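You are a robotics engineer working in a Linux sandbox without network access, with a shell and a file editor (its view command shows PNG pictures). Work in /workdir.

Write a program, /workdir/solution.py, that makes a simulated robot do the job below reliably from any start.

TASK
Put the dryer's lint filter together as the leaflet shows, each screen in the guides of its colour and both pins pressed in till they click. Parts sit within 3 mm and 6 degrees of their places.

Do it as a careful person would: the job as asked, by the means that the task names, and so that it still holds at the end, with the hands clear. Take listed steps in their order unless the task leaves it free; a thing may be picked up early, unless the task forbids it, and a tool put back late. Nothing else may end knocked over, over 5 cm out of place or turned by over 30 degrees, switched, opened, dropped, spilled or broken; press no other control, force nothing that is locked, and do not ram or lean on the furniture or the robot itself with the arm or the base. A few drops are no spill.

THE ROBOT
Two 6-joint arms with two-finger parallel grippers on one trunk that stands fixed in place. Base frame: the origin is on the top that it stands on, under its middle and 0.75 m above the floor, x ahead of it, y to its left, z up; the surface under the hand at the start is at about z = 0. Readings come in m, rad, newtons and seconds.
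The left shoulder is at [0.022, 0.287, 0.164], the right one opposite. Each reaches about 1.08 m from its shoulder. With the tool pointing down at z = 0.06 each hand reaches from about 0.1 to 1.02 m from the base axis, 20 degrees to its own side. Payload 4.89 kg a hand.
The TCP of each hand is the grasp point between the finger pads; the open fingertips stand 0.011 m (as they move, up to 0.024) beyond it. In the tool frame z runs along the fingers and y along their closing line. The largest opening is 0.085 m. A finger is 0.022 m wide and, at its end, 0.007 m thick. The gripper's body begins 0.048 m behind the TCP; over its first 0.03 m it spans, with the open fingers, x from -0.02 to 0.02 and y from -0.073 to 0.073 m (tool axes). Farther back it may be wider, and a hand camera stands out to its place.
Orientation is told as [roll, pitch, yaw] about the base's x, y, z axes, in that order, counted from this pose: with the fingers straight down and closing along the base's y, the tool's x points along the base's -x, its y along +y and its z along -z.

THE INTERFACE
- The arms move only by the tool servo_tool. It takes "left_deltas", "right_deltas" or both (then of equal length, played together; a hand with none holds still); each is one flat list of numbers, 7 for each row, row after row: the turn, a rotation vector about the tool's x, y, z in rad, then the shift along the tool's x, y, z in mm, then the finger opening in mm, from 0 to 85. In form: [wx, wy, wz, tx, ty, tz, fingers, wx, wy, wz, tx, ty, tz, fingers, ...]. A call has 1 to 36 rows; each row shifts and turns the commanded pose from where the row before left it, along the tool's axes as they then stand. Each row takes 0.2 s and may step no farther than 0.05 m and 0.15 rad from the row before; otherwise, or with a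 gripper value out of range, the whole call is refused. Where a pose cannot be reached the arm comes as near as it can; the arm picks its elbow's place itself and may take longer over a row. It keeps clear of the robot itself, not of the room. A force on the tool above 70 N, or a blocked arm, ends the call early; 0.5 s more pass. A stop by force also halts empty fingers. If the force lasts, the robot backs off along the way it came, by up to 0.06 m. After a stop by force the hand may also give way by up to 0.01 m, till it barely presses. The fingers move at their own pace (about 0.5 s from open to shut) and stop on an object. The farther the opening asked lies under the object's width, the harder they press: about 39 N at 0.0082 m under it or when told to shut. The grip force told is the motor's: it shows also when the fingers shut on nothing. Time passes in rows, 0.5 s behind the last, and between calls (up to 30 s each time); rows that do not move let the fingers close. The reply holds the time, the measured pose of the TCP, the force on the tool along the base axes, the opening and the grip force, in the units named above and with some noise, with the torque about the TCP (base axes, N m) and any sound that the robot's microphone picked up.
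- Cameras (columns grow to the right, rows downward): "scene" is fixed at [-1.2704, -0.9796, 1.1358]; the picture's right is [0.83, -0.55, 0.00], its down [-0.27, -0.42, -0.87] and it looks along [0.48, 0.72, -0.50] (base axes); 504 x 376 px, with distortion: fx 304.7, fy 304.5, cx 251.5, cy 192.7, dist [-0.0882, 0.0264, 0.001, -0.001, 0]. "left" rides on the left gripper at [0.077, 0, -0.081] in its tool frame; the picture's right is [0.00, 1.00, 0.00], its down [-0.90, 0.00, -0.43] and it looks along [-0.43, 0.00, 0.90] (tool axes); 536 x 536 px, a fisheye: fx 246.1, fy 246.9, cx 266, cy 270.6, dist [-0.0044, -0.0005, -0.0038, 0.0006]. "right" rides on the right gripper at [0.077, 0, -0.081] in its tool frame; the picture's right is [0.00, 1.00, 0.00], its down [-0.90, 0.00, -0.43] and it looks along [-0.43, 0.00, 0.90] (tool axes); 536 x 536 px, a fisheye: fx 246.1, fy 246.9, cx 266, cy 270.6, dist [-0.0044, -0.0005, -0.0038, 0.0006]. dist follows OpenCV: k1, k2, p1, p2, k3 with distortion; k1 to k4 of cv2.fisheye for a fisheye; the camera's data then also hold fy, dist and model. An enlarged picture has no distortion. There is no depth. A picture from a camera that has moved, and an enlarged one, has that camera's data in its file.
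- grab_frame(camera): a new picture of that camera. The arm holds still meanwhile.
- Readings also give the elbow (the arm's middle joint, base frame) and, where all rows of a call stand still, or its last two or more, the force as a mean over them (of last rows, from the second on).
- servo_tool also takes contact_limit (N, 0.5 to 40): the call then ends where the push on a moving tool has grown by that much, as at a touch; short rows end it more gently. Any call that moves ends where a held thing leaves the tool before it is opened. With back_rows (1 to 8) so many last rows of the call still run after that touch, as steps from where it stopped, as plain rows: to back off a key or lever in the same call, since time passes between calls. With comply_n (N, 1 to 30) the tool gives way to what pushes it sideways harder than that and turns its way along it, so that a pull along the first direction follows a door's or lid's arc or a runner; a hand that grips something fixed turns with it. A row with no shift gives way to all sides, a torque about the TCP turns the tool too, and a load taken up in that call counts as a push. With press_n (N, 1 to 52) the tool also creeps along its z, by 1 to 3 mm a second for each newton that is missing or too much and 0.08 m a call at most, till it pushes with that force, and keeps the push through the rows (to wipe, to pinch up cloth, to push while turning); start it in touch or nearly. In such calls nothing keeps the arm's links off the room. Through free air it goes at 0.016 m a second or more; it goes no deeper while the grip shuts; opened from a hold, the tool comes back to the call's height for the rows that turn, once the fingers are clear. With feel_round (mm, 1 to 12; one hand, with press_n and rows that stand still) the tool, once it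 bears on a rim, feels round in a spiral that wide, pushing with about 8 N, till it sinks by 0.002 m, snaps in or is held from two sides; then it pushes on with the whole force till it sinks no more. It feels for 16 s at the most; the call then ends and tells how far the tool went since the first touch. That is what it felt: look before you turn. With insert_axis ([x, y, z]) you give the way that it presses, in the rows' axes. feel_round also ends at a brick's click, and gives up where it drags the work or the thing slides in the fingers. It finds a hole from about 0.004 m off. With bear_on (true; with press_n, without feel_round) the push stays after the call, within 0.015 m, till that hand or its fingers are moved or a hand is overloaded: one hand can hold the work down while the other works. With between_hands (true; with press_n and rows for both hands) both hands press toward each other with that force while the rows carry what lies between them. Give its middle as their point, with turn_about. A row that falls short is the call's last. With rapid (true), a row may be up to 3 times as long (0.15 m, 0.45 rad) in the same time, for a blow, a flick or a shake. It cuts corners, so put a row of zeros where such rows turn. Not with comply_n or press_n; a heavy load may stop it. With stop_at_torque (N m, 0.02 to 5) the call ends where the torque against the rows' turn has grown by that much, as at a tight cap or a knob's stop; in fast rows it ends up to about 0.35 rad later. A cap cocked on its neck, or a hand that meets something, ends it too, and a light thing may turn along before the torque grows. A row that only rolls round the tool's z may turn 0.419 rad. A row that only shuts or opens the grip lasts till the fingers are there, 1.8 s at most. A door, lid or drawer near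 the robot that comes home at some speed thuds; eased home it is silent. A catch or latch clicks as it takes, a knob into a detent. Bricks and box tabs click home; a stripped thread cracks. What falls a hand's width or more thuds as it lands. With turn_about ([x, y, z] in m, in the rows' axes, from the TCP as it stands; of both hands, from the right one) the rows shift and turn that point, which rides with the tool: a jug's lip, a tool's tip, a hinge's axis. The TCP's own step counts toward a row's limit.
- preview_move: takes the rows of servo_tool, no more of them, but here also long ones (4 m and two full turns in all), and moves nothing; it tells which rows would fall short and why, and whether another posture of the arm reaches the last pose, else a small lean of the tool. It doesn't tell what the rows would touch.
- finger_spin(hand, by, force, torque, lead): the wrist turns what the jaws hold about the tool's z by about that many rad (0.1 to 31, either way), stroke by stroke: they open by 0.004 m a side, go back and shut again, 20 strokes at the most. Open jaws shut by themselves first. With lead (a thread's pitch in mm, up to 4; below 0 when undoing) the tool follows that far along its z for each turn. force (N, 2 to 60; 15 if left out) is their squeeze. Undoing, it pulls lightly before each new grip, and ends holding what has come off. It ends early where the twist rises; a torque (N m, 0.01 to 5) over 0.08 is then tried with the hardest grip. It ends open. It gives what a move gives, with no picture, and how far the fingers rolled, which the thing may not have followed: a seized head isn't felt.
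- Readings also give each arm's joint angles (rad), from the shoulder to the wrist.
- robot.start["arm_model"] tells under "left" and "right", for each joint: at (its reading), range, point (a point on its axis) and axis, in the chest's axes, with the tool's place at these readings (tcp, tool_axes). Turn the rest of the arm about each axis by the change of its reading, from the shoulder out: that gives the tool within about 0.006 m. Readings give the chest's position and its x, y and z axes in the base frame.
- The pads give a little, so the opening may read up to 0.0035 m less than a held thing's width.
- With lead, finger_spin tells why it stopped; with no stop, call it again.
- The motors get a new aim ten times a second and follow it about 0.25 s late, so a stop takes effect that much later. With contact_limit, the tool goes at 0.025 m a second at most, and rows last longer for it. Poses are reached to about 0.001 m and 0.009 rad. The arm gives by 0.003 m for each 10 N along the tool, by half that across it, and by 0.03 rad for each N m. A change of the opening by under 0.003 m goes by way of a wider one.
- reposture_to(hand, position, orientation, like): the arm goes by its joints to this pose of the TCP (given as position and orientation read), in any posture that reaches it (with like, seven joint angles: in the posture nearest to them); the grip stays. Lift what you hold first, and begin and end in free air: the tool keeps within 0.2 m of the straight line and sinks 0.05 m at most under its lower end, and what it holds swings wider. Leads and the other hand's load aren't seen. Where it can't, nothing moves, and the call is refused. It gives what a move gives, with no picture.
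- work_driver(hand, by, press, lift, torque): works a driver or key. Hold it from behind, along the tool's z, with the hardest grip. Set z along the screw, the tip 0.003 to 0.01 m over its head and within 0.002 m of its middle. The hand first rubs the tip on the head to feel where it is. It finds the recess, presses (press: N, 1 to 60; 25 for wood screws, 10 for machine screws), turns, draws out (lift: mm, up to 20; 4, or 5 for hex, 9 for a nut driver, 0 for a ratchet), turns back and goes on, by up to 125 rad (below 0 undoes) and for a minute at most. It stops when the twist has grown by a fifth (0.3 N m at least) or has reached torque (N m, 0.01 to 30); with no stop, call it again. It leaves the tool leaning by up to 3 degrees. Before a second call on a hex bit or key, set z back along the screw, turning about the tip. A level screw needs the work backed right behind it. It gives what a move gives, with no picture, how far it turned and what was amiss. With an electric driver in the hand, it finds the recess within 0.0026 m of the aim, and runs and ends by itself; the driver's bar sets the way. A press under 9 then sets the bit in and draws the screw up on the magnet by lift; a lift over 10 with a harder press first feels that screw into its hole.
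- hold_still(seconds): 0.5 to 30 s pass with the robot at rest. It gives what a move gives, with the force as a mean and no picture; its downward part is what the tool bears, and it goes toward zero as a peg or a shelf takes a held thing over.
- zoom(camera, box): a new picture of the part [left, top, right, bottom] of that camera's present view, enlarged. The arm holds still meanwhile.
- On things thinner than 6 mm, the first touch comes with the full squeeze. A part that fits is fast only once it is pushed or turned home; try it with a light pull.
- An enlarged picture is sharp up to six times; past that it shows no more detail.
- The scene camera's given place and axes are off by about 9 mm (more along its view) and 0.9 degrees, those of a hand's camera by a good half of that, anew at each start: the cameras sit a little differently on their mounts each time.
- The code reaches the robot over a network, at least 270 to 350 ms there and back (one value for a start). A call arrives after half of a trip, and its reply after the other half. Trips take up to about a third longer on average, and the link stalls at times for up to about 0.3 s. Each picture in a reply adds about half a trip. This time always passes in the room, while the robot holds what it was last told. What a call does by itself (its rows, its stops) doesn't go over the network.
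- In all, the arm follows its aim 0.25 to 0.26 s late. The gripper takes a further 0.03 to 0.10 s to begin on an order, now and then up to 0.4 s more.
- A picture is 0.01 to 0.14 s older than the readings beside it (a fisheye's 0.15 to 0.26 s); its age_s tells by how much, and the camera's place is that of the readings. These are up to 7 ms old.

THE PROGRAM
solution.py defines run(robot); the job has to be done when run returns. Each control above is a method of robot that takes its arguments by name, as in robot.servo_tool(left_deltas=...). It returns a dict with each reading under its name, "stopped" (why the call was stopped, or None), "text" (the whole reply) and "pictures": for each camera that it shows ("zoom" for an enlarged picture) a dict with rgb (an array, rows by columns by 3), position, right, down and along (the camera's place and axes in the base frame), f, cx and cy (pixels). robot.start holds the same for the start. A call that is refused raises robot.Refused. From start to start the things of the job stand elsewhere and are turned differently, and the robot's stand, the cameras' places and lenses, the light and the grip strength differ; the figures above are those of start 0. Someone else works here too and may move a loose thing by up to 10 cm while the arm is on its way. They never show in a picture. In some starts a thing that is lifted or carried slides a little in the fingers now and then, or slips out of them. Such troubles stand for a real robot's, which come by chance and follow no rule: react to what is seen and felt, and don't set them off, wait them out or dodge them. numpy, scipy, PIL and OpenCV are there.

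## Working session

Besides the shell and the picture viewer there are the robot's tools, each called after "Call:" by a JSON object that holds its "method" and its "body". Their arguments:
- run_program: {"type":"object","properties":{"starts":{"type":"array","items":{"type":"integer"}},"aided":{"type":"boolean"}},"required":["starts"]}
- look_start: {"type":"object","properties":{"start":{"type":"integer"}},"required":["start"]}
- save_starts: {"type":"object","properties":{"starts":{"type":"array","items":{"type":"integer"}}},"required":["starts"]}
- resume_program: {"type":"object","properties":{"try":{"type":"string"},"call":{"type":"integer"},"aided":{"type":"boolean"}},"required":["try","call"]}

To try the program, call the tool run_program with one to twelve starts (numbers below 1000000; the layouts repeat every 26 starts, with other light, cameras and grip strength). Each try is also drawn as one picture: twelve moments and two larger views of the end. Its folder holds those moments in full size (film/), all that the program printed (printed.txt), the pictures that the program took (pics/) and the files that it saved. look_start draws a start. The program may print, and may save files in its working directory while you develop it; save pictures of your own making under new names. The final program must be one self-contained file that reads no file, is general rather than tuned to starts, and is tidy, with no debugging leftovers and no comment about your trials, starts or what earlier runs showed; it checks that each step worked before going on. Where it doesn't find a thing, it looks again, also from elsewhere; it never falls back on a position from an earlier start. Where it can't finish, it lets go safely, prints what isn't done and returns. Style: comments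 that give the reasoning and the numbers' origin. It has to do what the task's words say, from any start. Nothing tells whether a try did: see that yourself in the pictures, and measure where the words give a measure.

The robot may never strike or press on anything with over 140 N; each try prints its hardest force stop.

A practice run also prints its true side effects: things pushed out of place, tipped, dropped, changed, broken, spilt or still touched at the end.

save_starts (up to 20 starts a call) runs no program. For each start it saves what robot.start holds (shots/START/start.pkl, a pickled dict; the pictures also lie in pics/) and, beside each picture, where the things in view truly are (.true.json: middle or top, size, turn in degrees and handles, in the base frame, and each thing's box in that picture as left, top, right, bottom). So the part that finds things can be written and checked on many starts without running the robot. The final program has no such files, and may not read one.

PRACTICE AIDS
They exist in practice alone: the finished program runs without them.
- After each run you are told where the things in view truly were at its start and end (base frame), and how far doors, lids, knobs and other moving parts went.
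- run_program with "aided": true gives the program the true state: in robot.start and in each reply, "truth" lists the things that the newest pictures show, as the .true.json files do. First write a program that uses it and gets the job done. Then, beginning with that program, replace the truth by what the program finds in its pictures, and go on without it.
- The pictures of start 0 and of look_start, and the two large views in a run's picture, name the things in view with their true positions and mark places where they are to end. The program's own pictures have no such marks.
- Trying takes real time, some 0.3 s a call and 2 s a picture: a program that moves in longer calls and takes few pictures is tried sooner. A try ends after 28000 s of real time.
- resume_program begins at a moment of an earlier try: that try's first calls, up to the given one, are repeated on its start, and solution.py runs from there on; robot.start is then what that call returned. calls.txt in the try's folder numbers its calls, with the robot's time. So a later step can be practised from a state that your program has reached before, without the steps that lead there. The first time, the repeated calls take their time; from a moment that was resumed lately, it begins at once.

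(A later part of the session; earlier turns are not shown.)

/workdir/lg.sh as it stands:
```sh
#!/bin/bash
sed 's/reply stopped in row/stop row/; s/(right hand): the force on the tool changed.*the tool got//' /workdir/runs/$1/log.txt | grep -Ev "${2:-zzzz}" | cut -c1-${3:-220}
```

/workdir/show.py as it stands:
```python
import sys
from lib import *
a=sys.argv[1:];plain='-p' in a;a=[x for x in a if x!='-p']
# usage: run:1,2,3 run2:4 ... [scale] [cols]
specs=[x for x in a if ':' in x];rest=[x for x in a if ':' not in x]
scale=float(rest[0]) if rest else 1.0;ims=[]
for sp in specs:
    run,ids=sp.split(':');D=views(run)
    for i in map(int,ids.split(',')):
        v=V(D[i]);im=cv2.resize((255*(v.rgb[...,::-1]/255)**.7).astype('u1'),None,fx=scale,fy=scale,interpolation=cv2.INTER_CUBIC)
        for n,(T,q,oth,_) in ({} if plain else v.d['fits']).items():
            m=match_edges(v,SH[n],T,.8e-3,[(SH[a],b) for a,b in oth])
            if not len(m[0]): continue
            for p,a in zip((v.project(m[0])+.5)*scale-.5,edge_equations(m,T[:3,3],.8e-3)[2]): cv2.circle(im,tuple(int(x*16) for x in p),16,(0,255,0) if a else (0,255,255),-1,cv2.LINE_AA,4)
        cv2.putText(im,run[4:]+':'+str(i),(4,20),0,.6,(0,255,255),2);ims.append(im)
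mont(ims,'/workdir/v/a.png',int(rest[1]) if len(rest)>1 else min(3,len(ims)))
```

Call:
{"method": "run_program", "body": {"starts": [3,6,22,24,7,15,19,38]}}

```text
start 3: the program ran to its end; ended at 635 s after 407 calls; force stops 0; side effects: none; picture: runs/013_start3/film.png
truly, at the start (base frame, m): filter housing middle [0.225, -0.029, 0.026], turned -14.0 degrees; orange mesh screen middle [0.365, 0.148, 0.039], turned -90.0 degrees; green mesh screen middle [0.365, 0.258, 0.039], turned -90.0 degrees; purple mesh screen middle [0.365, 0.203, 0.039], turned -90.0 degrees; filter foam block middle [0.502, 0.253, 0.03], turned 72.0 degrees; filter foam block middle [0.155, 0.288, 0.012], turned 131.0 degrees; seal frame middle [0.245, -0.295, 0.023], turned -87.0 degrees; filter cover middle [0.375, -0.288, 0.032], turned -87.0 degrees; locking pin middle [0.425, -0.009, 0.02], turned 26.0 degrees; locking pin middle [0.154, 0.119, 0.02], turned 107.0 degrees; small spray bottle trigger middle [0.57, 0.769, 0.18], turned to -0.0 degrees (shut 0.0, open 20.0); small spray bottle middle [0.58, 0.74, 0.112], turned -70.0 degrees; cream trolley middle [0.488, 0.475, 0.382], turned -90.0 degrees; lint roller middle [0.34, 0.67, 0.026], turned -6.0 degrees; lint filter leaflet middle [0.56, -0.032, 0.133], turned -90.0 degrees; iron plug middle [0.738, 0.84, 0.18], turned -90.0 degrees
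truly, at the end (base frame, m): filter housing middle [0.226, -0.028, 0.026], turned -14.0 degrees; orange mesh screen middle [0.167, -0.014, 0.038], turned -14.0 degrees; purple mesh screen middle [0.284, -0.043, 0.038], turned 166.0 degrees; filter foam block middle [0.197, -0.021, 0.037], turned -14.0 degrees; seal frame middle [0.226, -0.028, 0.043], turned 166.0 degrees; filter cover middle [0.226, -0.028, 0.07], turned 166.0 degrees; locking pin middle [0.328, -0.054, 0.048], turned -70.0 degrees; locking pin middle [0.123, -0.003, 0.048], turned 113.0 degrees; lint filter leaflet middle [0.56, -0.032, 0.133], turned -90.0 degrees; lint filter fittings board middle [0.309, -0.291, 0.01], turned -87.0 degrees; lint filter parts board middle [0.31, 0.203, 0.017], turned -90.0 degrees; top white drawer unit drawer middle [0.169, -0.22, -0.111], slid to 0.0 (shut 0.0, open 0.475)
truly, parts that move: small spray bottle trigger turns from 0 (shut) to 20 (open) degrees: -0 at the start, -0 to -0 on the way, -0 at the end; top white drawer unit drawer slides from 0 (shut) to 475 (open) mm: 0 at the start, 0 to 0 on the way, 0 at the end; trolley castor turns from 0 (shut) to 360 (open) degrees: 0 at the start, 0 to 0 on the way, 0 at the end; trolley wheel turns from 0 (shut) to 360 (open) degrees: 0 at the start, 0 to 0 on the way, 0 at the end; trolley castor turns from 0 (shut) to 360 (open) degrees: 0 at the start, 0 to 0 on the way, 0 at the end; trolley wheel turns from 0 (shut) to 360 (open) degrees: 0 at the start, 0 to 0 on the way, 0 at the end; trolley castor turns from 0 (shut) to 360 (open) degrees: 0 at the start, 0 to 0 on the way, 0 at the end; trolley wheel turns from 0 (shut) to 360 (open) degrees: 0 at the start, 0 to 0 on the way, 0 at the end
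the filter is together

start 6: the program ran to its end; ended at 580 s after 365 calls; force stops 0; side effects: none; picture: runs/013_start6/film.png
truly, at the start (base frame, m): filter housing middle [0.29, 0.018, 0.026], turned -90.0 degrees; orange mesh screen middle [0.365, 0.198, 0.039], turned -90.0 degrees; green mesh screen middle [0.365, 0.308, 0.039], turned -90.0 degrees; purple mesh screen middle [0.365, 0.253, 0.039], turned -90.0 degrees; filter foam block middle [0.284, 0.335, 0.038], turned -20.0 degrees; filter foam block middle [0.161, 0.175, 0.016], turned 34.0 degrees; seal frame middle [0.261, -0.254, 0.023], turned -90.0 degrees; filter cover middle [0.391, -0.254, 0.032], turned -90.0 degrees; locking pin middle [0.326, 0.17, 0.028], turned -77.0 degrees; locking pin middle [0.205, -0.071, 0.02], turned 72.0 degrees; lint filter leaflet middle [0.56, 0.018, 0.133], turned -90.0 degrees; lint filter parts board middle [0.31, 0.253, 0.017], turned -90.0 degrees; trolley castor middle [0.307, 0.433, 0.028], turned to 0.0 degrees (shut 0.0, open 360.0); trolley wheel middle [0.302, 0.433, 0.015], turned to 0.0 degrees (shut 0.0, open 360.0); cream trolley middle [0.488, 0.525, 0.382], turned -90.0 degrees; toy panda middle [0.69, 0.285, 0.05], turned -90.0 degrees
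truly, at the end (base frame, m): filter housing middle [0.29, 0.018, 0.026], turned -90.0 degrees; orange mesh screen middle [0.29, 0.078, 0.038], turned -90.0 degrees; green mesh screen middle [0.29, 0.017, 0.038], turned 90.0 degrees; purple mesh screen middle [0.29, -0.042, 0.038], turned 90.0 degrees; filter foam block middle [0.291, -0.012, 0.037], turned 90.0 degrees; filter foam block middle [0.291, 0.047, 0.037], turned 90.0 degrees; seal frame middle [0.29, 0.017, 0.043], turned 90.0 degrees; filter cover middle [0.29, 0.018, 0.07], turned -90.0 degrees; locking pin middle [0.29, 0.124, 0.048], turned 1.0 degrees; locking pin middle [0.29, -0.088, 0.048], turned -11.0 degrees; lint filter fittings board middle [0.325, -0.254, 0.01], turned -90.0 degrees; lint filter leaflet middle [0.56, 0.018, 0.133], turned -90.0 degrees; lint filter parts board middle [0.31, 0.253, 0.017], turned -90.0 degrees
truly, parts that move: trolley castor turns from 0 (shut) to 360 (open) degrees: 0 at the start, 0 to 0 on the way, 0 at the end; trolley wheel turns from 0 (shut) to 360 (open) degrees: 0 at the start, 0 to 0 on the way, 0 at the end; top white drawer unit drawer slides from 0 (shut) to 475 (open) mm: 0 at the start, 0 to 0 on the way, 0 at the end; trolley wheel turns from 0 (shut) to 360 (open) degrees: 0 at the start, 0 to 0 on the way, 0 at the end; trolley wheel turns from 0 (shut) to 360 (open) degrees: 0 at the start, 0 to 0 on the way, 0 at the end; trolley castor turns from 0 (shut) to 360 (open) degrees: 0 at the start, 0 to 0 on the way, 0 at the end; trolley castor turns from 0 (shut) to 360 (open) degrees: 0 at the start, 0 to 0 on the way, 0 at the end; trolley wheel turns from 0 (shut) to 360 (open) degrees: 0 at the start, 0 to 0 on the way, 0 at the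 end
the filter is together

start 22: the program ran to its end; ended at 621 s after 417 calls; force stops 0; side effects: none; picture: runs/013_start22/film.png
truly, at the start (base frame, m): filter housing middle [0.281, -0.065, 0.026], turned -10.0 degrees; orange mesh screen middle [0.37, 0.142, 0.039], turned -92.0 degrees; green mesh screen middle [0.373, 0.252, 0.039], turned -92.0 degrees; purple mesh screen middle [0.371, 0.197, 0.039], turned -92.0 degrees; filter foam block middle [0.158, 0.289, 0.012], turned 157.0 degrees; filter foam block middle [0.259, 0.102, 0.036], turned 139.0 degrees; seal frame middle [0.255, -0.314, 0.023], turned -88.0 degrees; filter cover middle [0.385, -0.31, 0.032], turned -88.0 degrees; small spray bottle trigger middle [0.57, 0.769, 0.18], turned to -0.0 degrees (shut 0.0, open 20.0); small spray bottle middle [0.58, 0.74, 0.112], turned -70.0 degrees; lint filter leaflet middle [0.56, -0.032, 0.133], turned -90.0 degrees; cream trolley middle [0.488, 0.475, 0.382], turned -90.0 degrees; lint roller middle [0.34, 0.67, 0.026], turned -6.0 degrees; iron plug middle [0.738, 0.84, 0.18], turned -90.0 degrees; pen pot middle [0.67, 0.66, 0.049], turned -90.0 degrees; trolley castor middle [0.307, 0.567, 0.028], turned to 0.0 degrees (shut 0.0, open 360.0)
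truly, at the end (base frame, m): filter housing middle [0.281, -0.063, 0.026], turned -10.0 degrees; orange mesh screen middle [0.221, -0.053, 0.038], turned 170.0 degrees; purple mesh screen middle [0.34, -0.073, 0.038], turned -10.0 degrees; filter foam block middle [0.311, -0.069, 0.037], turned 170.0 degrees; seal frame middle [0.28, -0.062, 0.043], turned -10.0 degrees; filter cover middle [0.28, -0.063, 0.07], turned 170.0 degrees; locking pin middle [0.385, -0.081, 0.049], turned 20.0 degrees; locking pin middle [0.177, -0.045, 0.048], turned 26.0 degrees; lint filter leaflet middle [0.56, -0.032, 0.133], turned -90.0 degrees; lint filter fittings board middle [0.319, -0.312, 0.01], turned -88.0 degrees; lint filter parts board middle [0.316, 0.199, 0.017], turned -91.0 degrees; top white drawer unit drawer middle [0.169, -0.22, -0.111], slid to 0.0 (shut 0.0, open 0.475)
truly, parts that move: small spray bottle trigger turns from 0 (shut) to 20 (open) degrees: -0 at the start, -0 to -0 on the way, -0 at the end; trolley castor turns from 0 (shut) to 360 (open) degrees: 0 at the start, 0 to 0 on the way, 0 at the end; top white drawer unit drawer slides from 0 (shut) to 475 (open) mm: 0 at the start, 0 to 0 on the way, 0 at the end; second white drawer unit drawer slides from 0 (shut) to 475 (open) mm: 0 at the start, 0 to 0 on the way, 0 at the end; trolley wheel turns from 0 (shut) to 360 (open) degrees: 0 at the start, 0 to 0 on the way, 0 at the end; trolley castor turns from 0 (shut) to 360 (open) degrees: 0 at the start, 0 to 0 on the way, 0 at the end; trolley wheel turns from 0 (shut) to 360 (open) degrees: 0 at the start, 0 to 0 on the way, 0 at the end; trolley castor turns from 0 (shut) to 360 (open) degrees: 0 at the start, 0 to 0 on the way, 0 at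 the end
no way to take the pin; looking again
the filter is together

start 24: the program ran to its end; ended at 368 s after 171 calls; force stops 0; side effects: none; picture: runs/013_start24/film.png
truly, at the start (base frame, m): filter housing middle [0.278, -0.376, 0.026], turned -49.0 degrees; orange mesh screen middle [0.365, -0.202, 0.039], turned -90.0 degrees; green mesh screen middle [0.365, -0.092, 0.039], turned -90.0 degrees; purple mesh screen middle [0.365, -0.147, 0.039], turned -90.0 degrees; filter foam block middle [0.09, -0.077, 0.03], turned -49.0 degrees; filter foam block middle [0.026, -0.256, 0.03], turned -166.0 degrees; seal frame middle [0.261, -0.654, 0.023], turned -90.0 degrees; filter cover middle [0.391, -0.654, 0.032], turned -90.0 degrees; locking pin middle [0.449, -0.061, 0.02], turned 67.0 degrees; small spray bottle trigger middle [0.57, 0.419, 0.18], turned to -0.0 degrees (shut 0.0, open 20.0); iron plug middle [0.738, 0.49, 0.18], turned -90.0 degrees; small spray bottle middle [0.58, 0.39, 0.112], turned -70.0 degrees; lint filter leaflet middle [0.56, -0.382, 0.133], turned -90.0 degrees; iron cord middle [0.696, 0.539, 0.036]; pen pot middle [0.67, 0.31, 0.049], turned -90.0 degrees; iron heat dial middle [0.625, 0.735, 0.084], turned to 0.0 degrees (shut 0.0, open 270.0)
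truly, at the end (base frame, m): filter housing middle [0.278, -0.376, 0.026], turned -49.0 degrees; orange mesh screen middle [0.365, -0.202, 0.039], turned -90.0 degrees; green mesh screen middle [0.365, -0.092, 0.039], turned -90.0 degrees; purple mesh screen middle [0.365, -0.147, 0.039], turned -90.0 degrees; filter foam block middle [0.259, -0.354, 0.037], turned -49.0 degrees; filter foam block middle [0.026, -0.256, 0.03], turned -166.0 degrees; seal frame middle [0.261, -0.654, 0.023], turned -90.0 degrees; filter cover middle [0.391, -0.654, 0.032], turned -90.0 degrees; locking pin middle [0.194, -0.129, 0.012], turned 72.0 degrees; locking pin middle [0.449, -0.061, 0.02], turned 67.0 degrees; lint filter parts board middle [0.31, -0.147, 0.017], turned -90.0 degrees; trolley castor middle [0.297, 0.031, 0.028], turned to -10.2 degrees (shut 0.0, open 360.0); trolley wheel middle [0.292, 0.032, 0.015], turned to 31.9 degrees (shut 0.0, open 360.0); cream trolley middle [0.477, 0.124, 0.382], turned -89.0 degrees; lint filter leaflet middle [0.56, -0.382, 0.133], turned -90.0 degrees
truly, parts that move: small spray bottle trigger turns from 0 (shut) to 20 (open) degrees: -0 at the start, -0 to -0 on the way, -0 at the end; iron heat dial turns from 0 (shut) to 270 (open) degrees: 0 at the start, 0 to 0 on the way, 0 at the end; trolley castor turns from 0 (shut) to 360 (open) degrees: 10.9 at the start, -10.2 to 10.9 on the way, -10.2 at the end; trolley wheel turns from 0 (shut) to 360 (open) degrees: 37.1 at the start, 31.9 to 37.1 on the way, 31.9 at the end; top white drawer unit drawer slides from 0 (shut) to 475 (open) mm: 0 at the start, 0 to 0 on the way, 0 at the end; trolley castor turns from 0 (shut) to 360 (open) degrees: -10.2 at the start,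 -10.2 to -10.2 on the way, -10.2 at the end; trolley wheel turns from 0 (shut) to 360 (open) degrees: 31.9 at the start, 31.9 to 31.9 on the way, 31.9 at the end; trolley castor turns from 0 (shut) to 360 (open) degrees: -20.9 at the start, -20.9 to -20.9 on the way, -20.9 at the end
the foam block wasn't found; looking again
not fitted: foam block, orange screen, green screen, purple screen, seal frame, cover, pin, pin

start 7: the program ran to its end; ended at 637 s after 389 calls; force stops 0; side effects: none; picture: runs/013_start7/film.png
truly, at the start (base frame, m): filter housing middle [0.22, -0.055, 0.026], turned 161.0 degrees; orange mesh screen middle [0.365, 0.148, 0.039], turned -90.0 degrees; green mesh screen middle [0.365, 0.258, 0.039], turned -90.0 degrees; purple mesh screen middle [0.365, 0.203, 0.039], turned -90.0 degrees; filter foam block middle [0.169, 0.292, 0.034], turned 57.0 degrees; filter foam block middle [0.202, 0.194, 0.038], turned 38.0 degrees; seal frame middle [0.261, -0.304, 0.023], turned -90.0 degrees; filter cover middle [0.391, -0.304, 0.032], turned -90.0 degrees; locking pin middle [0.446, 0.239, 0.02], turned -82.0 degrees; locking pin middle [0.185, 0.105, 0.02], turned 154.0 degrees; lint filter leaflet middle [0.56, -0.032, 0.133], turned -90.0 degrees; cream trolley middle [0.488, 0.475, 0.382], turned -90.0 degrees; lint filter parts board middle [0.31, 0.203, 0.017], turned -90.0 degrees; trolley castor middle [0.307, 0.383, 0.028], turned to 0.0 degrees (shut 0.0, open 360.0); trolley wheel middle [0.302, 0.383, 0.015], turned to 0.0 degrees (shut 0.0, open 360.0); lint filter fittings board middle [0.325, -0.304, 0.01], turned -90.0 degrees
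truly, at the end (base frame, m): filter housing middle [0.219, -0.056, 0.026], turned 161.0 degrees; orange mesh screen middle [0.275, -0.076, 0.038], turned -19.0 degrees; green mesh screen middle [0.219, -0.055, 0.038], turned -19.0 degrees; purple mesh screen middle [0.162, -0.036, 0.038], turned 161.0 degrees; filter foam block middle [0.189, -0.046, 0.037], turned -19.0 degrees; filter foam block middle [0.246, -0.066, 0.037], turned 161.0 degrees; seal frame middle [0.219, -0.056, 0.043], turned -19.0 degrees; filter cover middle [0.219, -0.056, 0.07], turned 162.0 degrees; locking pin middle [0.118, -0.021, 0.048], turned 41.0 degrees; locking pin middle [0.319, -0.09, 0.048], turned 64.0 degrees; lint filter parts board middle [0.31, 0.202, 0.017], turned -90.0 degrees; top white drawer unit drawer middle [0.169, -0.22, -0.111], slid to 0.0 (shut 0.0, open 0.475); lint filter fittings board middle [0.325, -0.304, 0.01], turned -90.0 degrees; lint filter leaflet middle [0.56, -0.032, 0.133], turned -90.0 degrees
truly, parts that move: trolley castor turns from 0 (shut) to 360 (open) degrees: 0 at the start, 0 to 0 on the way, 0 at the end; trolley wheel turns from 0 (shut) to 360 (open) degrees: 0 at the start, 0 to 0 on the way, 0 at the end; top white drawer unit drawer slides from 0 (shut) to 475 (open) mm: 0 at the start, 0 to 0 on the way, 0 at the end; second white drawer unit drawer slides from 0 (shut) to 475 (open) mm: 0 at the start, 0 to 0 on the way, 0 at the end; trolley castor turns from 0 (shut) to 360 (open) degrees: 0 at the start, 0 to 0 on the way, 0 at the end; trolley wheel turns from 0 (shut) to 360 (open) degrees: 0 at the start, 0 to 0 on the way, 0 at the end; trolley castor turns from 0 (shut) to 360 (open) degrees: 0 at the start, 0 to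 0 on the way, 0 at the end; trolley wheel turns from 0 (shut) to 360 (open) degrees: 0 at the start, 0 to 0 on the way, 0 at the end
the filter is together

start 15: the program ran to its end; ended at 630 s after 412 calls; force stops 0; side effects: toy chick was pushed out of place; toy stand was pushed out of place; toy tulip was pushed out of place; picture: runs/013_start15/film.png
truly, at the start (base frame, m): filter housing middle [0.271, 0.005, 0.026], turned -97.0 degrees; orange mesh screen middle [0.388, 0.186, 0.039], turned -91.0 degrees; green mesh screen middle [0.39, 0.296, 0.039], turned -91.0 degrees; purple mesh screen middle [0.389, 0.241, 0.039], turned -91.0 degrees; filter foam block middle [0.257, 0.373, 0.012], turned -110.0 degrees; filter foam block middle [0.232, 0.188, 0.038], turned 129.0 degrees; seal frame middle [0.25, -0.27, 0.023], turned -92.0 degrees; filter cover middle [0.449, -0.314, 0.031], turned 6.0 degrees; locking pin middle [0.149, 0.26, 0.02], turned 160.0 degrees; locking pin middle [0.41, 0.334, 0.02], turned 10.0 degrees; lint filter leaflet middle [0.56, 0.018, 0.133], turned -90.0 degrees; trolley castor middle [0.307, 0.433, 0.028], turned to 0.0 degrees (shut 0.0, open 360.0); lint filter parts board middle [0.334, 0.242, 0.017], turned -91.0 degrees; trolley wheel middle [0.302, 0.433, 0.015], turned to 0.0 degrees (shut 0.0, open 360.0); cream trolley middle [0.488, 0.525, 0.382], turned -90.0 degrees; trolley castor middle [0.307, 0.617, 0.028], turned to 0.0 degrees (shut 0.0, open 360.0)
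truly, at the end (base frame, m): filter housing middle [0.269, 0.005, 0.026], turned -96.0 degrees; orange mesh screen middle [0.275, 0.065, 0.038], turned 84.0 degrees; green mesh screen middle [0.268, 0.005, 0.038], turned 84.0 degrees; purple mesh screen middle [0.262, -0.054, 0.038], turned 84.0 degrees; filter foam block middle [0.265, -0.026, 0.037], turned -96.0 degrees; filter foam block middle [0.272, 0.034, 0.037], turned -96.0 degrees; seal frame middle [0.269, 0.004, 0.043], turned 84.0 degrees; filter cover middle [0.268, 0.005, 0.07], turned 84.0 degrees; locking pin middle [0.09, 0.28, 0.02], turned -30.0 degrees; locking pin middle [0.402, 0.413, 0.02], turned 77.0 degrees; lint filter fittings board middle [0.314, -0.272, 0.01], turned -92.0 degrees; top white drawer unit drawer middle [0.169, -0.17, -0.111], slid to 0.0 (shut 0.0, open 0.475)
truly, parts that move: trolley castor turns from 0 (shut) to 360 (open) degrees: 0 at the start, 0 to 0 on the way, 0 at the end; trolley wheel turns from 0 (shut) to 360 (open) degrees: 0 at the start, 0 to 26.7 on the way, 26.7 at the end; trolley castor turns from 0 (shut) to 360 (open) degrees: 0 at the start, 0 to 0 on the way, 0 at the end; top white drawer unit drawer slides from 0 (shut) to 475 (open) mm: 0 at the start, 0 to 0 on the way, 0 at the end; second white drawer unit drawer slides from 0 (shut) to 475 (open) mm: 0 at the start, 0 to 0 on the way, 0 at the end; trolley castor turns from 0 (shut) to 360 (open) degrees: 0 at the start, 0 to 1.1 on the way, 1.1 at the end; trolley wheel turns from 0 (shut) to 360 (open) degrees: 0 at the start, 0 to 0 on the way, 0 at the end; trolley wheel turns from 0 (shut) to 360 (open) degrees: 0 at the start, 0 to 0 on the way, 0 at the end
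no way to take the pin; looking again
not fitted: pin, pin

start 19: the program ran to its end; ended at 694 s after 423 calls; force stops 0; side effects: none; picture: runs/013_start19/film.png
truly, at the start (base frame, m): filter housing middle [0.242, -0.019, 0.026], turned -166.0 degrees; orange mesh screen middle [0.327, 0.197, 0.039], turned -88.0 degrees; green mesh screen middle [0.323, 0.307, 0.039], turned -88.0 degrees; purple mesh screen middle [0.325, 0.252, 0.039], turned -88.0 degrees; filter foam block middle [0.208, 0.311, 0.038], turned -88.0 degrees; filter foam block middle [0.131, 0.123, 0.03], turned 9.0 degrees; seal frame middle [0.194, -0.251, 0.023], turned -90.0 degrees; filter cover middle [0.324, -0.25, 0.032], turned -90.0 degrees; locking pin middle [0.084, 0.087, 0.02], turned 4.0 degrees; locking pin middle [0.103, 0.211, 0.02], turned 154.0 degrees; lint filter leaflet middle [0.51, 0.015, 0.133], turned -89.0 degrees; cream trolley middle [0.361, 0.646, 0.382], turned -95.0 degrees; lint filter parts board middle [0.27, 0.25, 0.017], turned -88.0 degrees; lint filter fittings board middle [0.258, -0.251, 0.01], turned -90.0 degrees; toy panda middle [0.635, 0.272, 0.05], turned -119.0 degrees; yellow toy chick middle [0.616, 0.341, 0.025], turned -84.0 degrees
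truly, at the end (base frame, m): filter housing middle [0.243, -0.018, 0.026], turned -166.0 degrees; orange mesh screen middle [0.301, -0.004, 0.038], turned 14.0 degrees; green mesh screen middle [0.242, -0.019, 0.038], turned -166.0 degrees; purple mesh screen middle [0.185, -0.033, 0.038], turned 14.0 degrees; filter foam block middle [0.213, -0.026, 0.037], turned -166.0 degrees; filter foam block middle [0.271, -0.012, 0.037], turned -166.0 degrees; seal frame middle [0.243, -0.018, 0.043], turned 14.0 degrees; filter cover middle [0.243, -0.019, 0.07], turned -166.0 degrees; locking pin middle [0.346, 0.007, 0.049], turned 170.0 degrees; locking pin middle [0.14, -0.044, 0.048], turned 24.0 degrees; lint filter fittings board middle [0.258, -0.251, 0.01], turned -90.0 degrees; top white drawer unit drawer middle [0.119, -0.17, -0.111], slid to 0.0 (shut 0.0, open 0.475); lint filter leaflet middle [0.51, 0.015, 0.133], turned -89.0 degrees; lint filter parts board middle [0.27, 0.25, 0.017], turned -88.0 degrees
truly, parts that move: top white drawer unit drawer slides from 0 (shut) to 475 (open) mm: 0 at the start, 0 to 0 on the way, 0 at the end; second white drawer unit drawer slides from 0 (shut) to 475 (open) mm: 0 at the start, 0 to 0 on the way, 0 at the end; trolley wheel turns from 0 (shut) to 360 (open) degrees: 70.1 at the start, 70.1 to 70.1 on the way, 70.1 at the end; trolley castor turns from 0 (shut) to 360 (open) degrees: 71.6 at the start, 71.6 to 71.6 on the way, 71.6 at the end; trolley castor turns from 0 (shut) to 360 (open) degrees: 71.6 at the start, 71.6 to 71.6 on the way, 71.6 at the end; trolley wheel turns from 0 (shut) to 360 (open) degrees: 70.1 at the start, 70.1 to 70.1 on the way, 70.1 at the end; trolley castor turns from 0 (shut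) to 360 (open) degrees: -78.2 at the start, -78.2 to -78.2 on the way, -78.2 at the end; trolley wheel turns from 0 (shut) to 360 (open) degrees: 22.2 at the start, 22.2 to 22.2 on the way, 22.2 at the end
no way to take the pin; looking again
the filter is together

start 38: the program ran to its end; ended at 622 s after 406 calls; force stops 0; side effects: none; picture: runs/013_start38/film.png
truly, at the start (base frame, m): filter housing middle [0.31, -0.029, 0.026], turned -172.0 degrees; orange mesh screen middle [0.368, 0.155, 0.039], turned -87.0 degrees; green mesh screen middle [0.362, 0.265, 0.039], turned -87.0 degrees; purple mesh screen middle [0.365, 0.21, 0.039], turned -87.0 degrees; filter foam block middle [0.264, 0.298, 0.037], turned 42.0 degrees; filter foam block middle [0.088, 0.158, 0.03], turned -49.0 degrees; seal frame middle [0.252, -0.326, 0.023], turned -87.0 degrees; filter cover middle [0.382, -0.32, 0.032], turned -87.0 degrees; locking pin middle [0.14, -0.097, 0.02], turned 175.0 degrees; locking pin middle [0.143, -0.017, 0.02], turned 155.0 degrees; lint filter leaflet middle [0.56, -0.032, 0.133], turned -90.0 degrees; cream trolley middle [0.488, 0.475, 0.382], turned -90.0 degrees; lint filter parts board middle [0.31, 0.207, 0.017], turned -87.0 degrees; trolley wheel middle [0.302, 0.383, 0.015], turned to 0.0 degrees (shut 0.0, open 360.0); lint filter fittings board middle [0.316, -0.323, 0.01], turned -87.0 degrees
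truly, at the end (base frame, m): filter housing middle [0.309, -0.03, 0.026], turned -172.0 degrees; filter foam block middle [0.278, -0.034, 0.037], turned -172.0 degrees; filter foam block middle [0.339, -0.026, 0.037], turned -172.0 degrees; seal frame middle [0.308, -0.03, 0.043], turned 8.0 degrees; filter cover middle [0.308, -0.03, 0.07], turned -172.0 degrees; locking pin middle [0.204, -0.044, 0.048], turned -105.0 degrees; locking pin middle [0.414, -0.015, 0.048], turned 85.0 degrees; lint filter parts board middle [0.31, 0.207, 0.017], turned -87.0 degrees; lint filter leaflet middle [0.56, -0.032, 0.133], turned -90.0 degrees; lint filter fittings board middle [0.316, -0.323, 0.01], turned -87.0 degrees; top white drawer unit drawer middle [0.169, -0.22, -0.111], slid to 0.0 (shut 0.0, open 0.475)
truly, parts that move: trolley wheel turns from 0 (shut) to 360 (open) degrees: 0 at the start, -58.8 to 0 on the way, -58.8 at the end; top white drawer unit drawer slides from 0 (shut) to 475 (open) mm: 0 at the start, 0 to 0 on the way, 0 at the end; trolley castor turns from 0 (shut) to 360 (open) degrees: 0 at the start, 0 to 71.6 on the way, 71.6 at the end; right white cupboard door turns from 0 (shut) to 108 (open) degrees: 0 at the start, 0 to 0 on the way, 0 at the end; second white drawer unit drawer slides from 0 (shut) to 475 (open) mm: 0 at the start, 0 to 0 on the way, 0 at the end; trolley castor turns from 0 (shut) to 360 (open) degrees: 71.6 at the start, 71.6 to 71.6 on the way, 71.6 at the end; trolley wheel turns from 0 (shut) to 360 (open) degrees: -58.8 at the start, -58.8 to -58.8 on the way, -58.8 at the end; trolley castor turns from 0 (shut) to 360 (open) degrees: 61.4 at the start, 61.4 to 61.4 on the way, 61.4 at the end
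the filter is together
```

```bash
cd /workdir; ./lg.sh 013_start15 'follow|hold|lowered|gripped' 200 | tail -75; ls runs/013_start15/film
```

```text
 16.8 v2 c10 find_housing <271.7 4.4 -0.9|-0.2 -0.2 83.3> 0.964
 29.4 v6 c18 mount <-0.1 -2.6 4.3|0.2 -0.1 0.1> ((<271.1 4.2 -0.0|-0.0 0.0 -96.8> 0.972) (<270.9 5.2 -0.0|-0.0 0.0 -96.8> 0.964))
 44.6 v9 c30 survey foam block ((<230.6 187.7 38.0|0.3 0.0 -51.8> 0.987) (<256.2 372.8 11.2|-169.8 89.4 80.2> 0.977))
 44.6 v9 c30 survey orange screen ((<386.0 184.8 40.3|-1.0 1.5 87.9> 0.777))
 44.6 v9 c30 survey green screen ((<388.4 296.0 38.6|-0.7 0.5 88.8> 0.66))
 44.6 v9 c30 survey purple screen ((<387.8 242.3 39.9|-2.1 -2.1 88.6> 0.764))
 44.6 v9 c30 survey seal frame ((<248.8 -270.7 22.2|0.3 -0.2 88.2> 0.821) (<250.2 -233.9 14.1|0.4 2.4 88.3> 0.643))
 44.6 v9 c30 survey cover ((<446.4 -314.8 7.2|0.3 3.7 5.7> 0.908))
 44.6 v9 c30 survey pin ((<147.4 260.5 19.5|-0.5 -4.1 116.9> 0.989) (<405.1 328.6 40.0|-161.3 29.1 -91.6> 0.585))
 44.6 v9 c31 plan 0.1 0.024 <230.6 187.7 67.2|180.0 0.0 -141.8> 52
 62.4 v11 c37 inspect foam block <231.2 189.1 38.3|-0.0 0.5 -51.1> 0.999 1
 62.4 v11 c38 plan 0.00138 0.024 <231.2 189.1 67.6|180.0 -0.0 -141.1> 52
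110.3 v17 c66 seated foam block [0.98 0.58 -0.27 -5.24 5.19 8.51] 1 (1 1 0.788 0.466 0.54 0.565 0.533 0.508)
110.3 v17 c67 plan 9.17 0.078 <251.1 359.0 19.1|180.0 25.0 -110.1> 2
120.2 v19 c73 inspect foam block <256.9 374.1 12.1|-38.9 89.3 -148.4> 0.998 1
120.2 v19 c74 plan 8.79 0.078 <252.0 360.2 20.0|180.0 25.0 -109.4> 2
168.4 v25 c101 seated foam block [0.80 -0.88 -0.07 -0.11 1.89 -5.22] 1 (1 0.98 0.769 0.439 0.508 0.508 0.483 0.492)
168.4 v25 c102 plan 0.824 0.004 <386.0 184.8 78.9|180.0 -0.0 -2.1> 41
176.6 v27 c108 inspect orange screen <386.8 186.4 40.0|179.7 0.1 88.9> 0.8 0.92
176.6 v27 c109 plan 0.814 0.004 <386.8 186.4 78.6|180.0 -0.0 -1.1> 41
225.1 v33 c137 seated orange screen [-0.43 -0.54 0.38 -2.93 -2.20 2.91] 0.712 (0.712 0.671 0.415 0.473 0.472 0.262 0.164 0.478)
225.1 v33 c138 plan 1.51 0.004 <388.4 296.0 77.2|-180.0 0.0 178.8> 32
233.4 v35 c144 inspect green screen <389.3 296.7 39.3|0.1 0.1 88.9> 0.817 0.982
233.4 v35 c145 plan 1.57 0.004 <389.3 296.7 77.9|-180.0 -0.0 178.9> 32
274.3 v39 c165   stop row 18  <269.9 5.0 77.0|-179.8 0.0 -6.4> [-0.10 -0.30 0.50] [0.01 -0.02 0.02]
283.3 v41 c173 seated green screen [-0.64 -0.36 -2.63 11 12 -4.66] 0.851 (0.83 0.851 0.686 0.582 0.328 0.644 0.577 0.478)
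293.1 v41 c177   stop row 9  <270.5 5.3 92.8|179.7 -0.2 -5.9> [0.70 -0.70 0.60] [-0.02 -0.01 0.00]
296.1 v41 c178 pressed -0.881 [-1.20 -0.20 5.10]
299.3 v41 c181 plan 0.905 0.004 <386.3 240.9 78.4|-177.9 -2.1 -1.5> 39
305.9 v43 c187 inspect purple screen <387.9 241.6 39.7|0.3 -0.3 89.0> 0.752 0.926
305.9 v43 c188 plan 0.821 0.004 <387.9 241.6 78.4|-180.0 0.0 -1.0> 39
346.6 v47 c208   stop row 18  <263.2 -54.6 76.7|-179.7 0.1 173.3> [0.00 -0.60 0.40] [-0.01 0.03 0.01]
355.2 v49 c216 seated purple screen [-0.11 0.31 0.51 10 -5.25 3.30] 0.672 (0.672 0.672 0.66 0.545 0.453 0.67 0.624 0.444)
355.2 v49 c217 plan 2.43 0.007 <251.6 -181.7 42.9|180.0 -0.0 178.2> 4
362.9 v51 c223 inspect seal frame <249.5 -270.1 23.0|0.3 -0.1 88.4> 0.925 0.933
362.9 v51 c224 plan 2.42 0.007 <252.1 -181.1 43.7|180.0 -0.0 178.4> 4
408.6 v57 c252 seated seal frame [-0.67 -0.21 -7.42 11 111 -0.03] 0.669 (0.648 0.536 0.397 0.344 0.328 0.175 0.432 0.669 0.421)
424.1 v59 c262 seated seal frame [-0.11 0.43 -0.23 1.25 6.44 -5.50] 0.917 (0.917 0.81 0.169 0.23 0.187 0.439 0.571 0.485 0.659)
424.1 v59 c263 plan 3.39 0.014 <450.0 -314.7 62.8|179.7 -3.7 -174.3> 8
436.2 v61 c269 inspect cover <447.3 -314.0 7.2|0.6 3.7 5.9> 0.96 0.962
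436.2 v61 c270 plan 2.98 0.014 <450.9 -314.2 62.7|179.4 -3.7 -174.1> 8
470.6 v64 c290   stop row 5  <268.5 5.6 107.7|-179.8 -0.1 -96.2> [0.00 0.70 0.50] [-0.02 -0.02 0.03]
501.8 v68 c312 seated cover [1.05 -0.42 -0.15 2.30 0.11 -4.33] 0.885 (0.885 0.586 0.72 0.902 0.885 0.885)
501.8 v68 c313 plan 0.846 0.021 <147.4 260.5 48.9|-180.0 0.0 -3.1> 350
516.0 v70 c319 inspect pin <93.4 277.9 14.6|148.7 15.4 -95.5> 0.722 0.824
516.0 v70 c319 PRINT no way to take the pin; looking again
533.6 v73 c332 survey pin ((<88.2 280.5 18.1|179.9 1.8 -43.0> 0.995) (<401.3 416.1 17.3|-159.3 30.5 -64.1> 0.905))
533.6 v73 c332 PRINT no way to take the pin; looking again
549.7 v76 c345 survey pin ((<88.6 280.2 19.7|179.0 -1.0 -49.9> 0.996) (<402.4 427.1 5.0|6.0 -44.9 68.0> 0.783))
549.7 v76 c345 PRINT no way to take the pin; looking again
565.2 v79 c358 survey pin ((<88.5 279.9 19.0|-179.3 -0.9 78.1> 0.997) (<399.5 413.1 19.3|-140.8 15.4 -27.6> 0.883))
565.2 v79 c358 PRINT no way to take the pin; looking again
580.3 v82 c371 survey pin ((<88.1 280.7 17.7|178.2 0.4 -121.3> 0.995))
580.3 v82 c371 PRINT no way to take the pin; looking again
595.4 v85 c384 survey pin ((<88.4 280.0 19.5|179.4 0.2 -61.5> 0.998) (<402.3 426.3 4.6|5.1 -42.6 65.7> 0.808))
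595.4 v85 c384 PRINT no way to take the pin; looking again
611.1 v88 c397 survey pin ((<88.6 280.0 19.1|-178.5 0.3 29.9> 0.996) (<400.2 413.1 19.8|-144.6 19.9 -31.1> 0.888))
611.1 v88 c397 PRINT no way to take the pin; looking again
626.1 v91 c410 survey pin ((<87.9 280.7 17.9|178.9 1.6 -85.4> 0.995) (<400.8 415.6 17.5|-161.2 34.4 -69.5> 0.899))
626.1 v91 c410 PRINT no way to take the pin; looking again
630.1 v91 c412 PRINT not fitted: pin, pin
630.1 v91 c412 real 810 cpu 55.3
00_0s.png
01_25s.png
02_56s.png
03_95s.png
04_127s.png
05_159s.png
06_199s.png
07_247s.png
08_306s.png
09_433s.png
10_537s.png
11_630s.png
```

View /workdir/runs/013_start15/film.png

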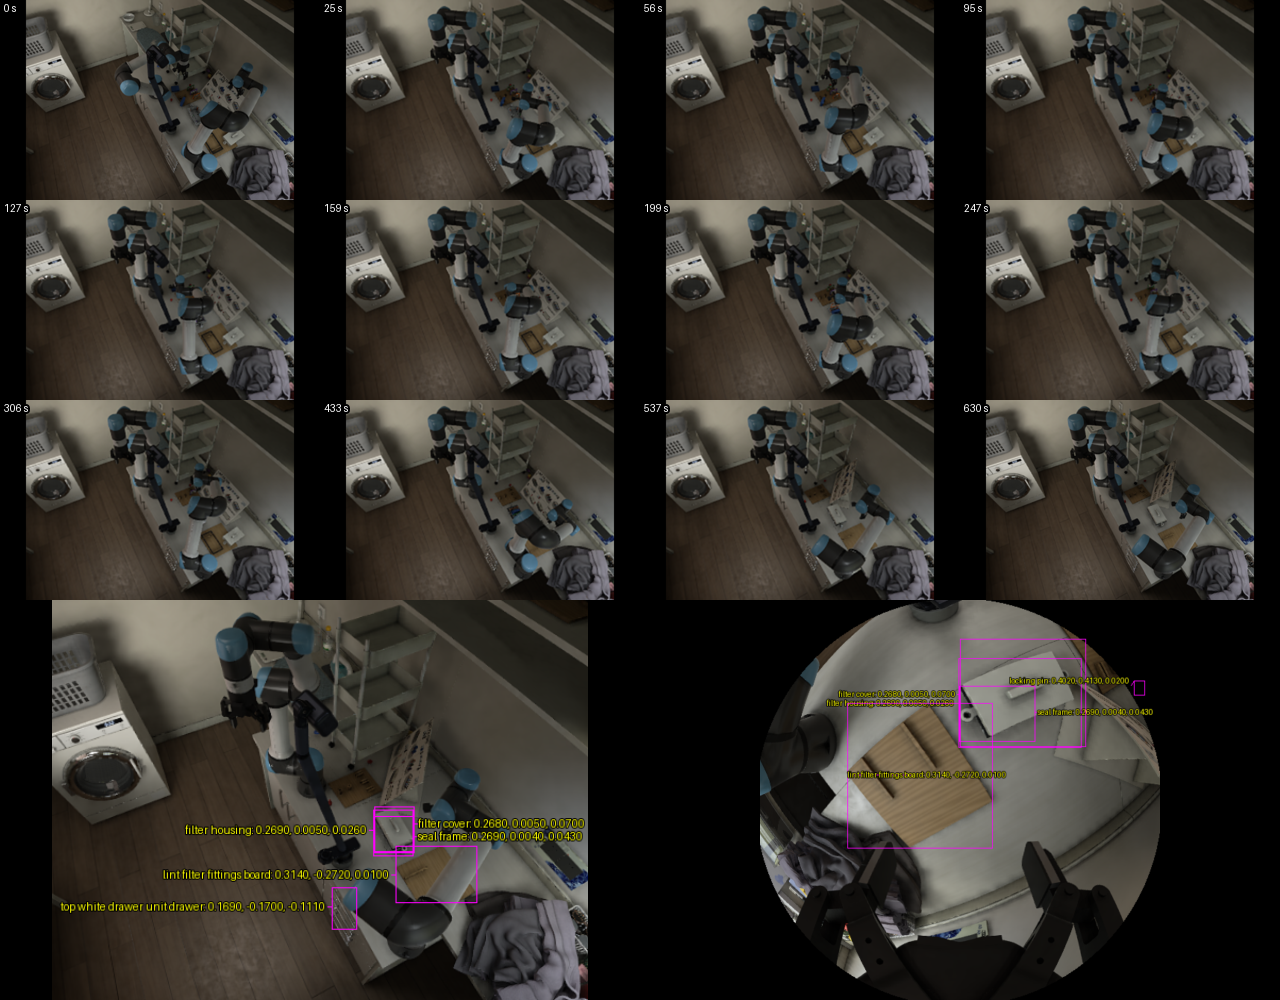

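```bash
cd /workdir && ./lg.sh 013_start15 zzz 200 | sed -n '/seated seal frame \[-0.11/,/inspect pin/p'; sed -n 262,290p runs/013_start15/calls.txt | tr '\n' ';'; python3 show.py 013_start15:7,8,9,60,61,62,71,72,73 0.75 3 -p
```

```text
424.1 v59 c262 seated seal frame [-0.11 0.43 -0.23 1.25 6.44 -5.50] 0.917 (0.917 0.81 0.169 0.23 0.187 0.439 0.571 0.485 0.659)
424.1 v59 c263 plan 3.39 0.014 <450.0 -314.7 62.8|179.7 -3.7 -174.3> 8
436.2 v61 c269 inspect cover <447.3 -314.0 7.2|0.6 3.7 5.9> 0.96 0.962
436.2 v61 c270 plan 2.98 0.014 <450.9 -314.2 62.7|179.4 -3.7 -174.1> 8
448.9 v61 c275 gripped 0.014 [0.10 0.34 0.56 -0.58 -0.57 -3.62]
455.8 v62 c281 hold [-0.04 0.34 0.06 0.53 -3.87 2.92] (0.909 0.91) 0.014 
455.8 v63 c282 follow [-0.13 0.02 -0.76] 0.867
462.5 v64 c286 hold [-0.03 0.26 0.08 1.22 -6.07 2.77] (0.949 0.942) 0.014 
470.6 v64 c290   stop row 5  <268.5 5.6 107.7|-179.8 -0.1 -96.2> [0.00 0.70 0.50] [-0.02 -0.02 0.03]
470.6 v64 c290 lowered 5.39 0 [0.00 0.00] [0.02 0.12 -5.39 -4.09 4.29 -0.99]
474.7 v65 c295 hold [0.00 0.39 0.02 -0.51 -4.45 2.81] (0.942 0.942) 0.014 
474.7 v66 c296 follow [-0.42 -0.11 0.28] 0.887
481.2 v67 c300 hold [-0.05 0.27 0.13 1.11 -5.85 3.23] (0.948 0.948) 0.014 
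490.4 v67 c305 lowered 0.245 0 [0.00 0.00] [-0.10 0.08 -0.24 1.23 -4.44 -3.22]
501.8 v68 c312 seated cover [1.05 -0.42 -0.15 2.30 0.11 -4.33] 0.885 (0.885 0.586 0.72 0.902 0.885 0.885)
501.8 v68 c313 plan 0.846 0.021 <147.4 260.5 48.9|-180.0 0.0 -3.1> 350
516.0 v70 c319 inspect pin <93.4 277.9 14.6|148.7 15.4 -95.5> 0.722 0.824
262 425.6 s zoom;263 426.5 s preview_move;264 427.0 s preview_move;265 433.3 s servo_tool;266 433.6 s zoom;267 434.2 s preview_move;268 436.2 s servo_tool;269 436.6 s zoom;270 437.3 s preview_move;271 439.1 s servo_tool;272 441.2 s servo_tool;273 443.3 s servo_tool;274 445.6 s servo_tool;275 448.9 s servo_tool;276 450.6 s servo_tool;277 451.0 s preview_move;278 451.4 s preview_move;279 451.8 s preview_move;280 455.8 s servo_tool;281 456.2 s zoom;282 456.8 s zoom;283 457.9 s preview_move;284 460.2 s servo_tool;285 462.5 s servo_tool;286 463.0 s zoom;287 465.4 s servo_tool;288 466.9 s servo_tool;289 468.6 s servo_tool;290 470.6 s servo_tool;
```

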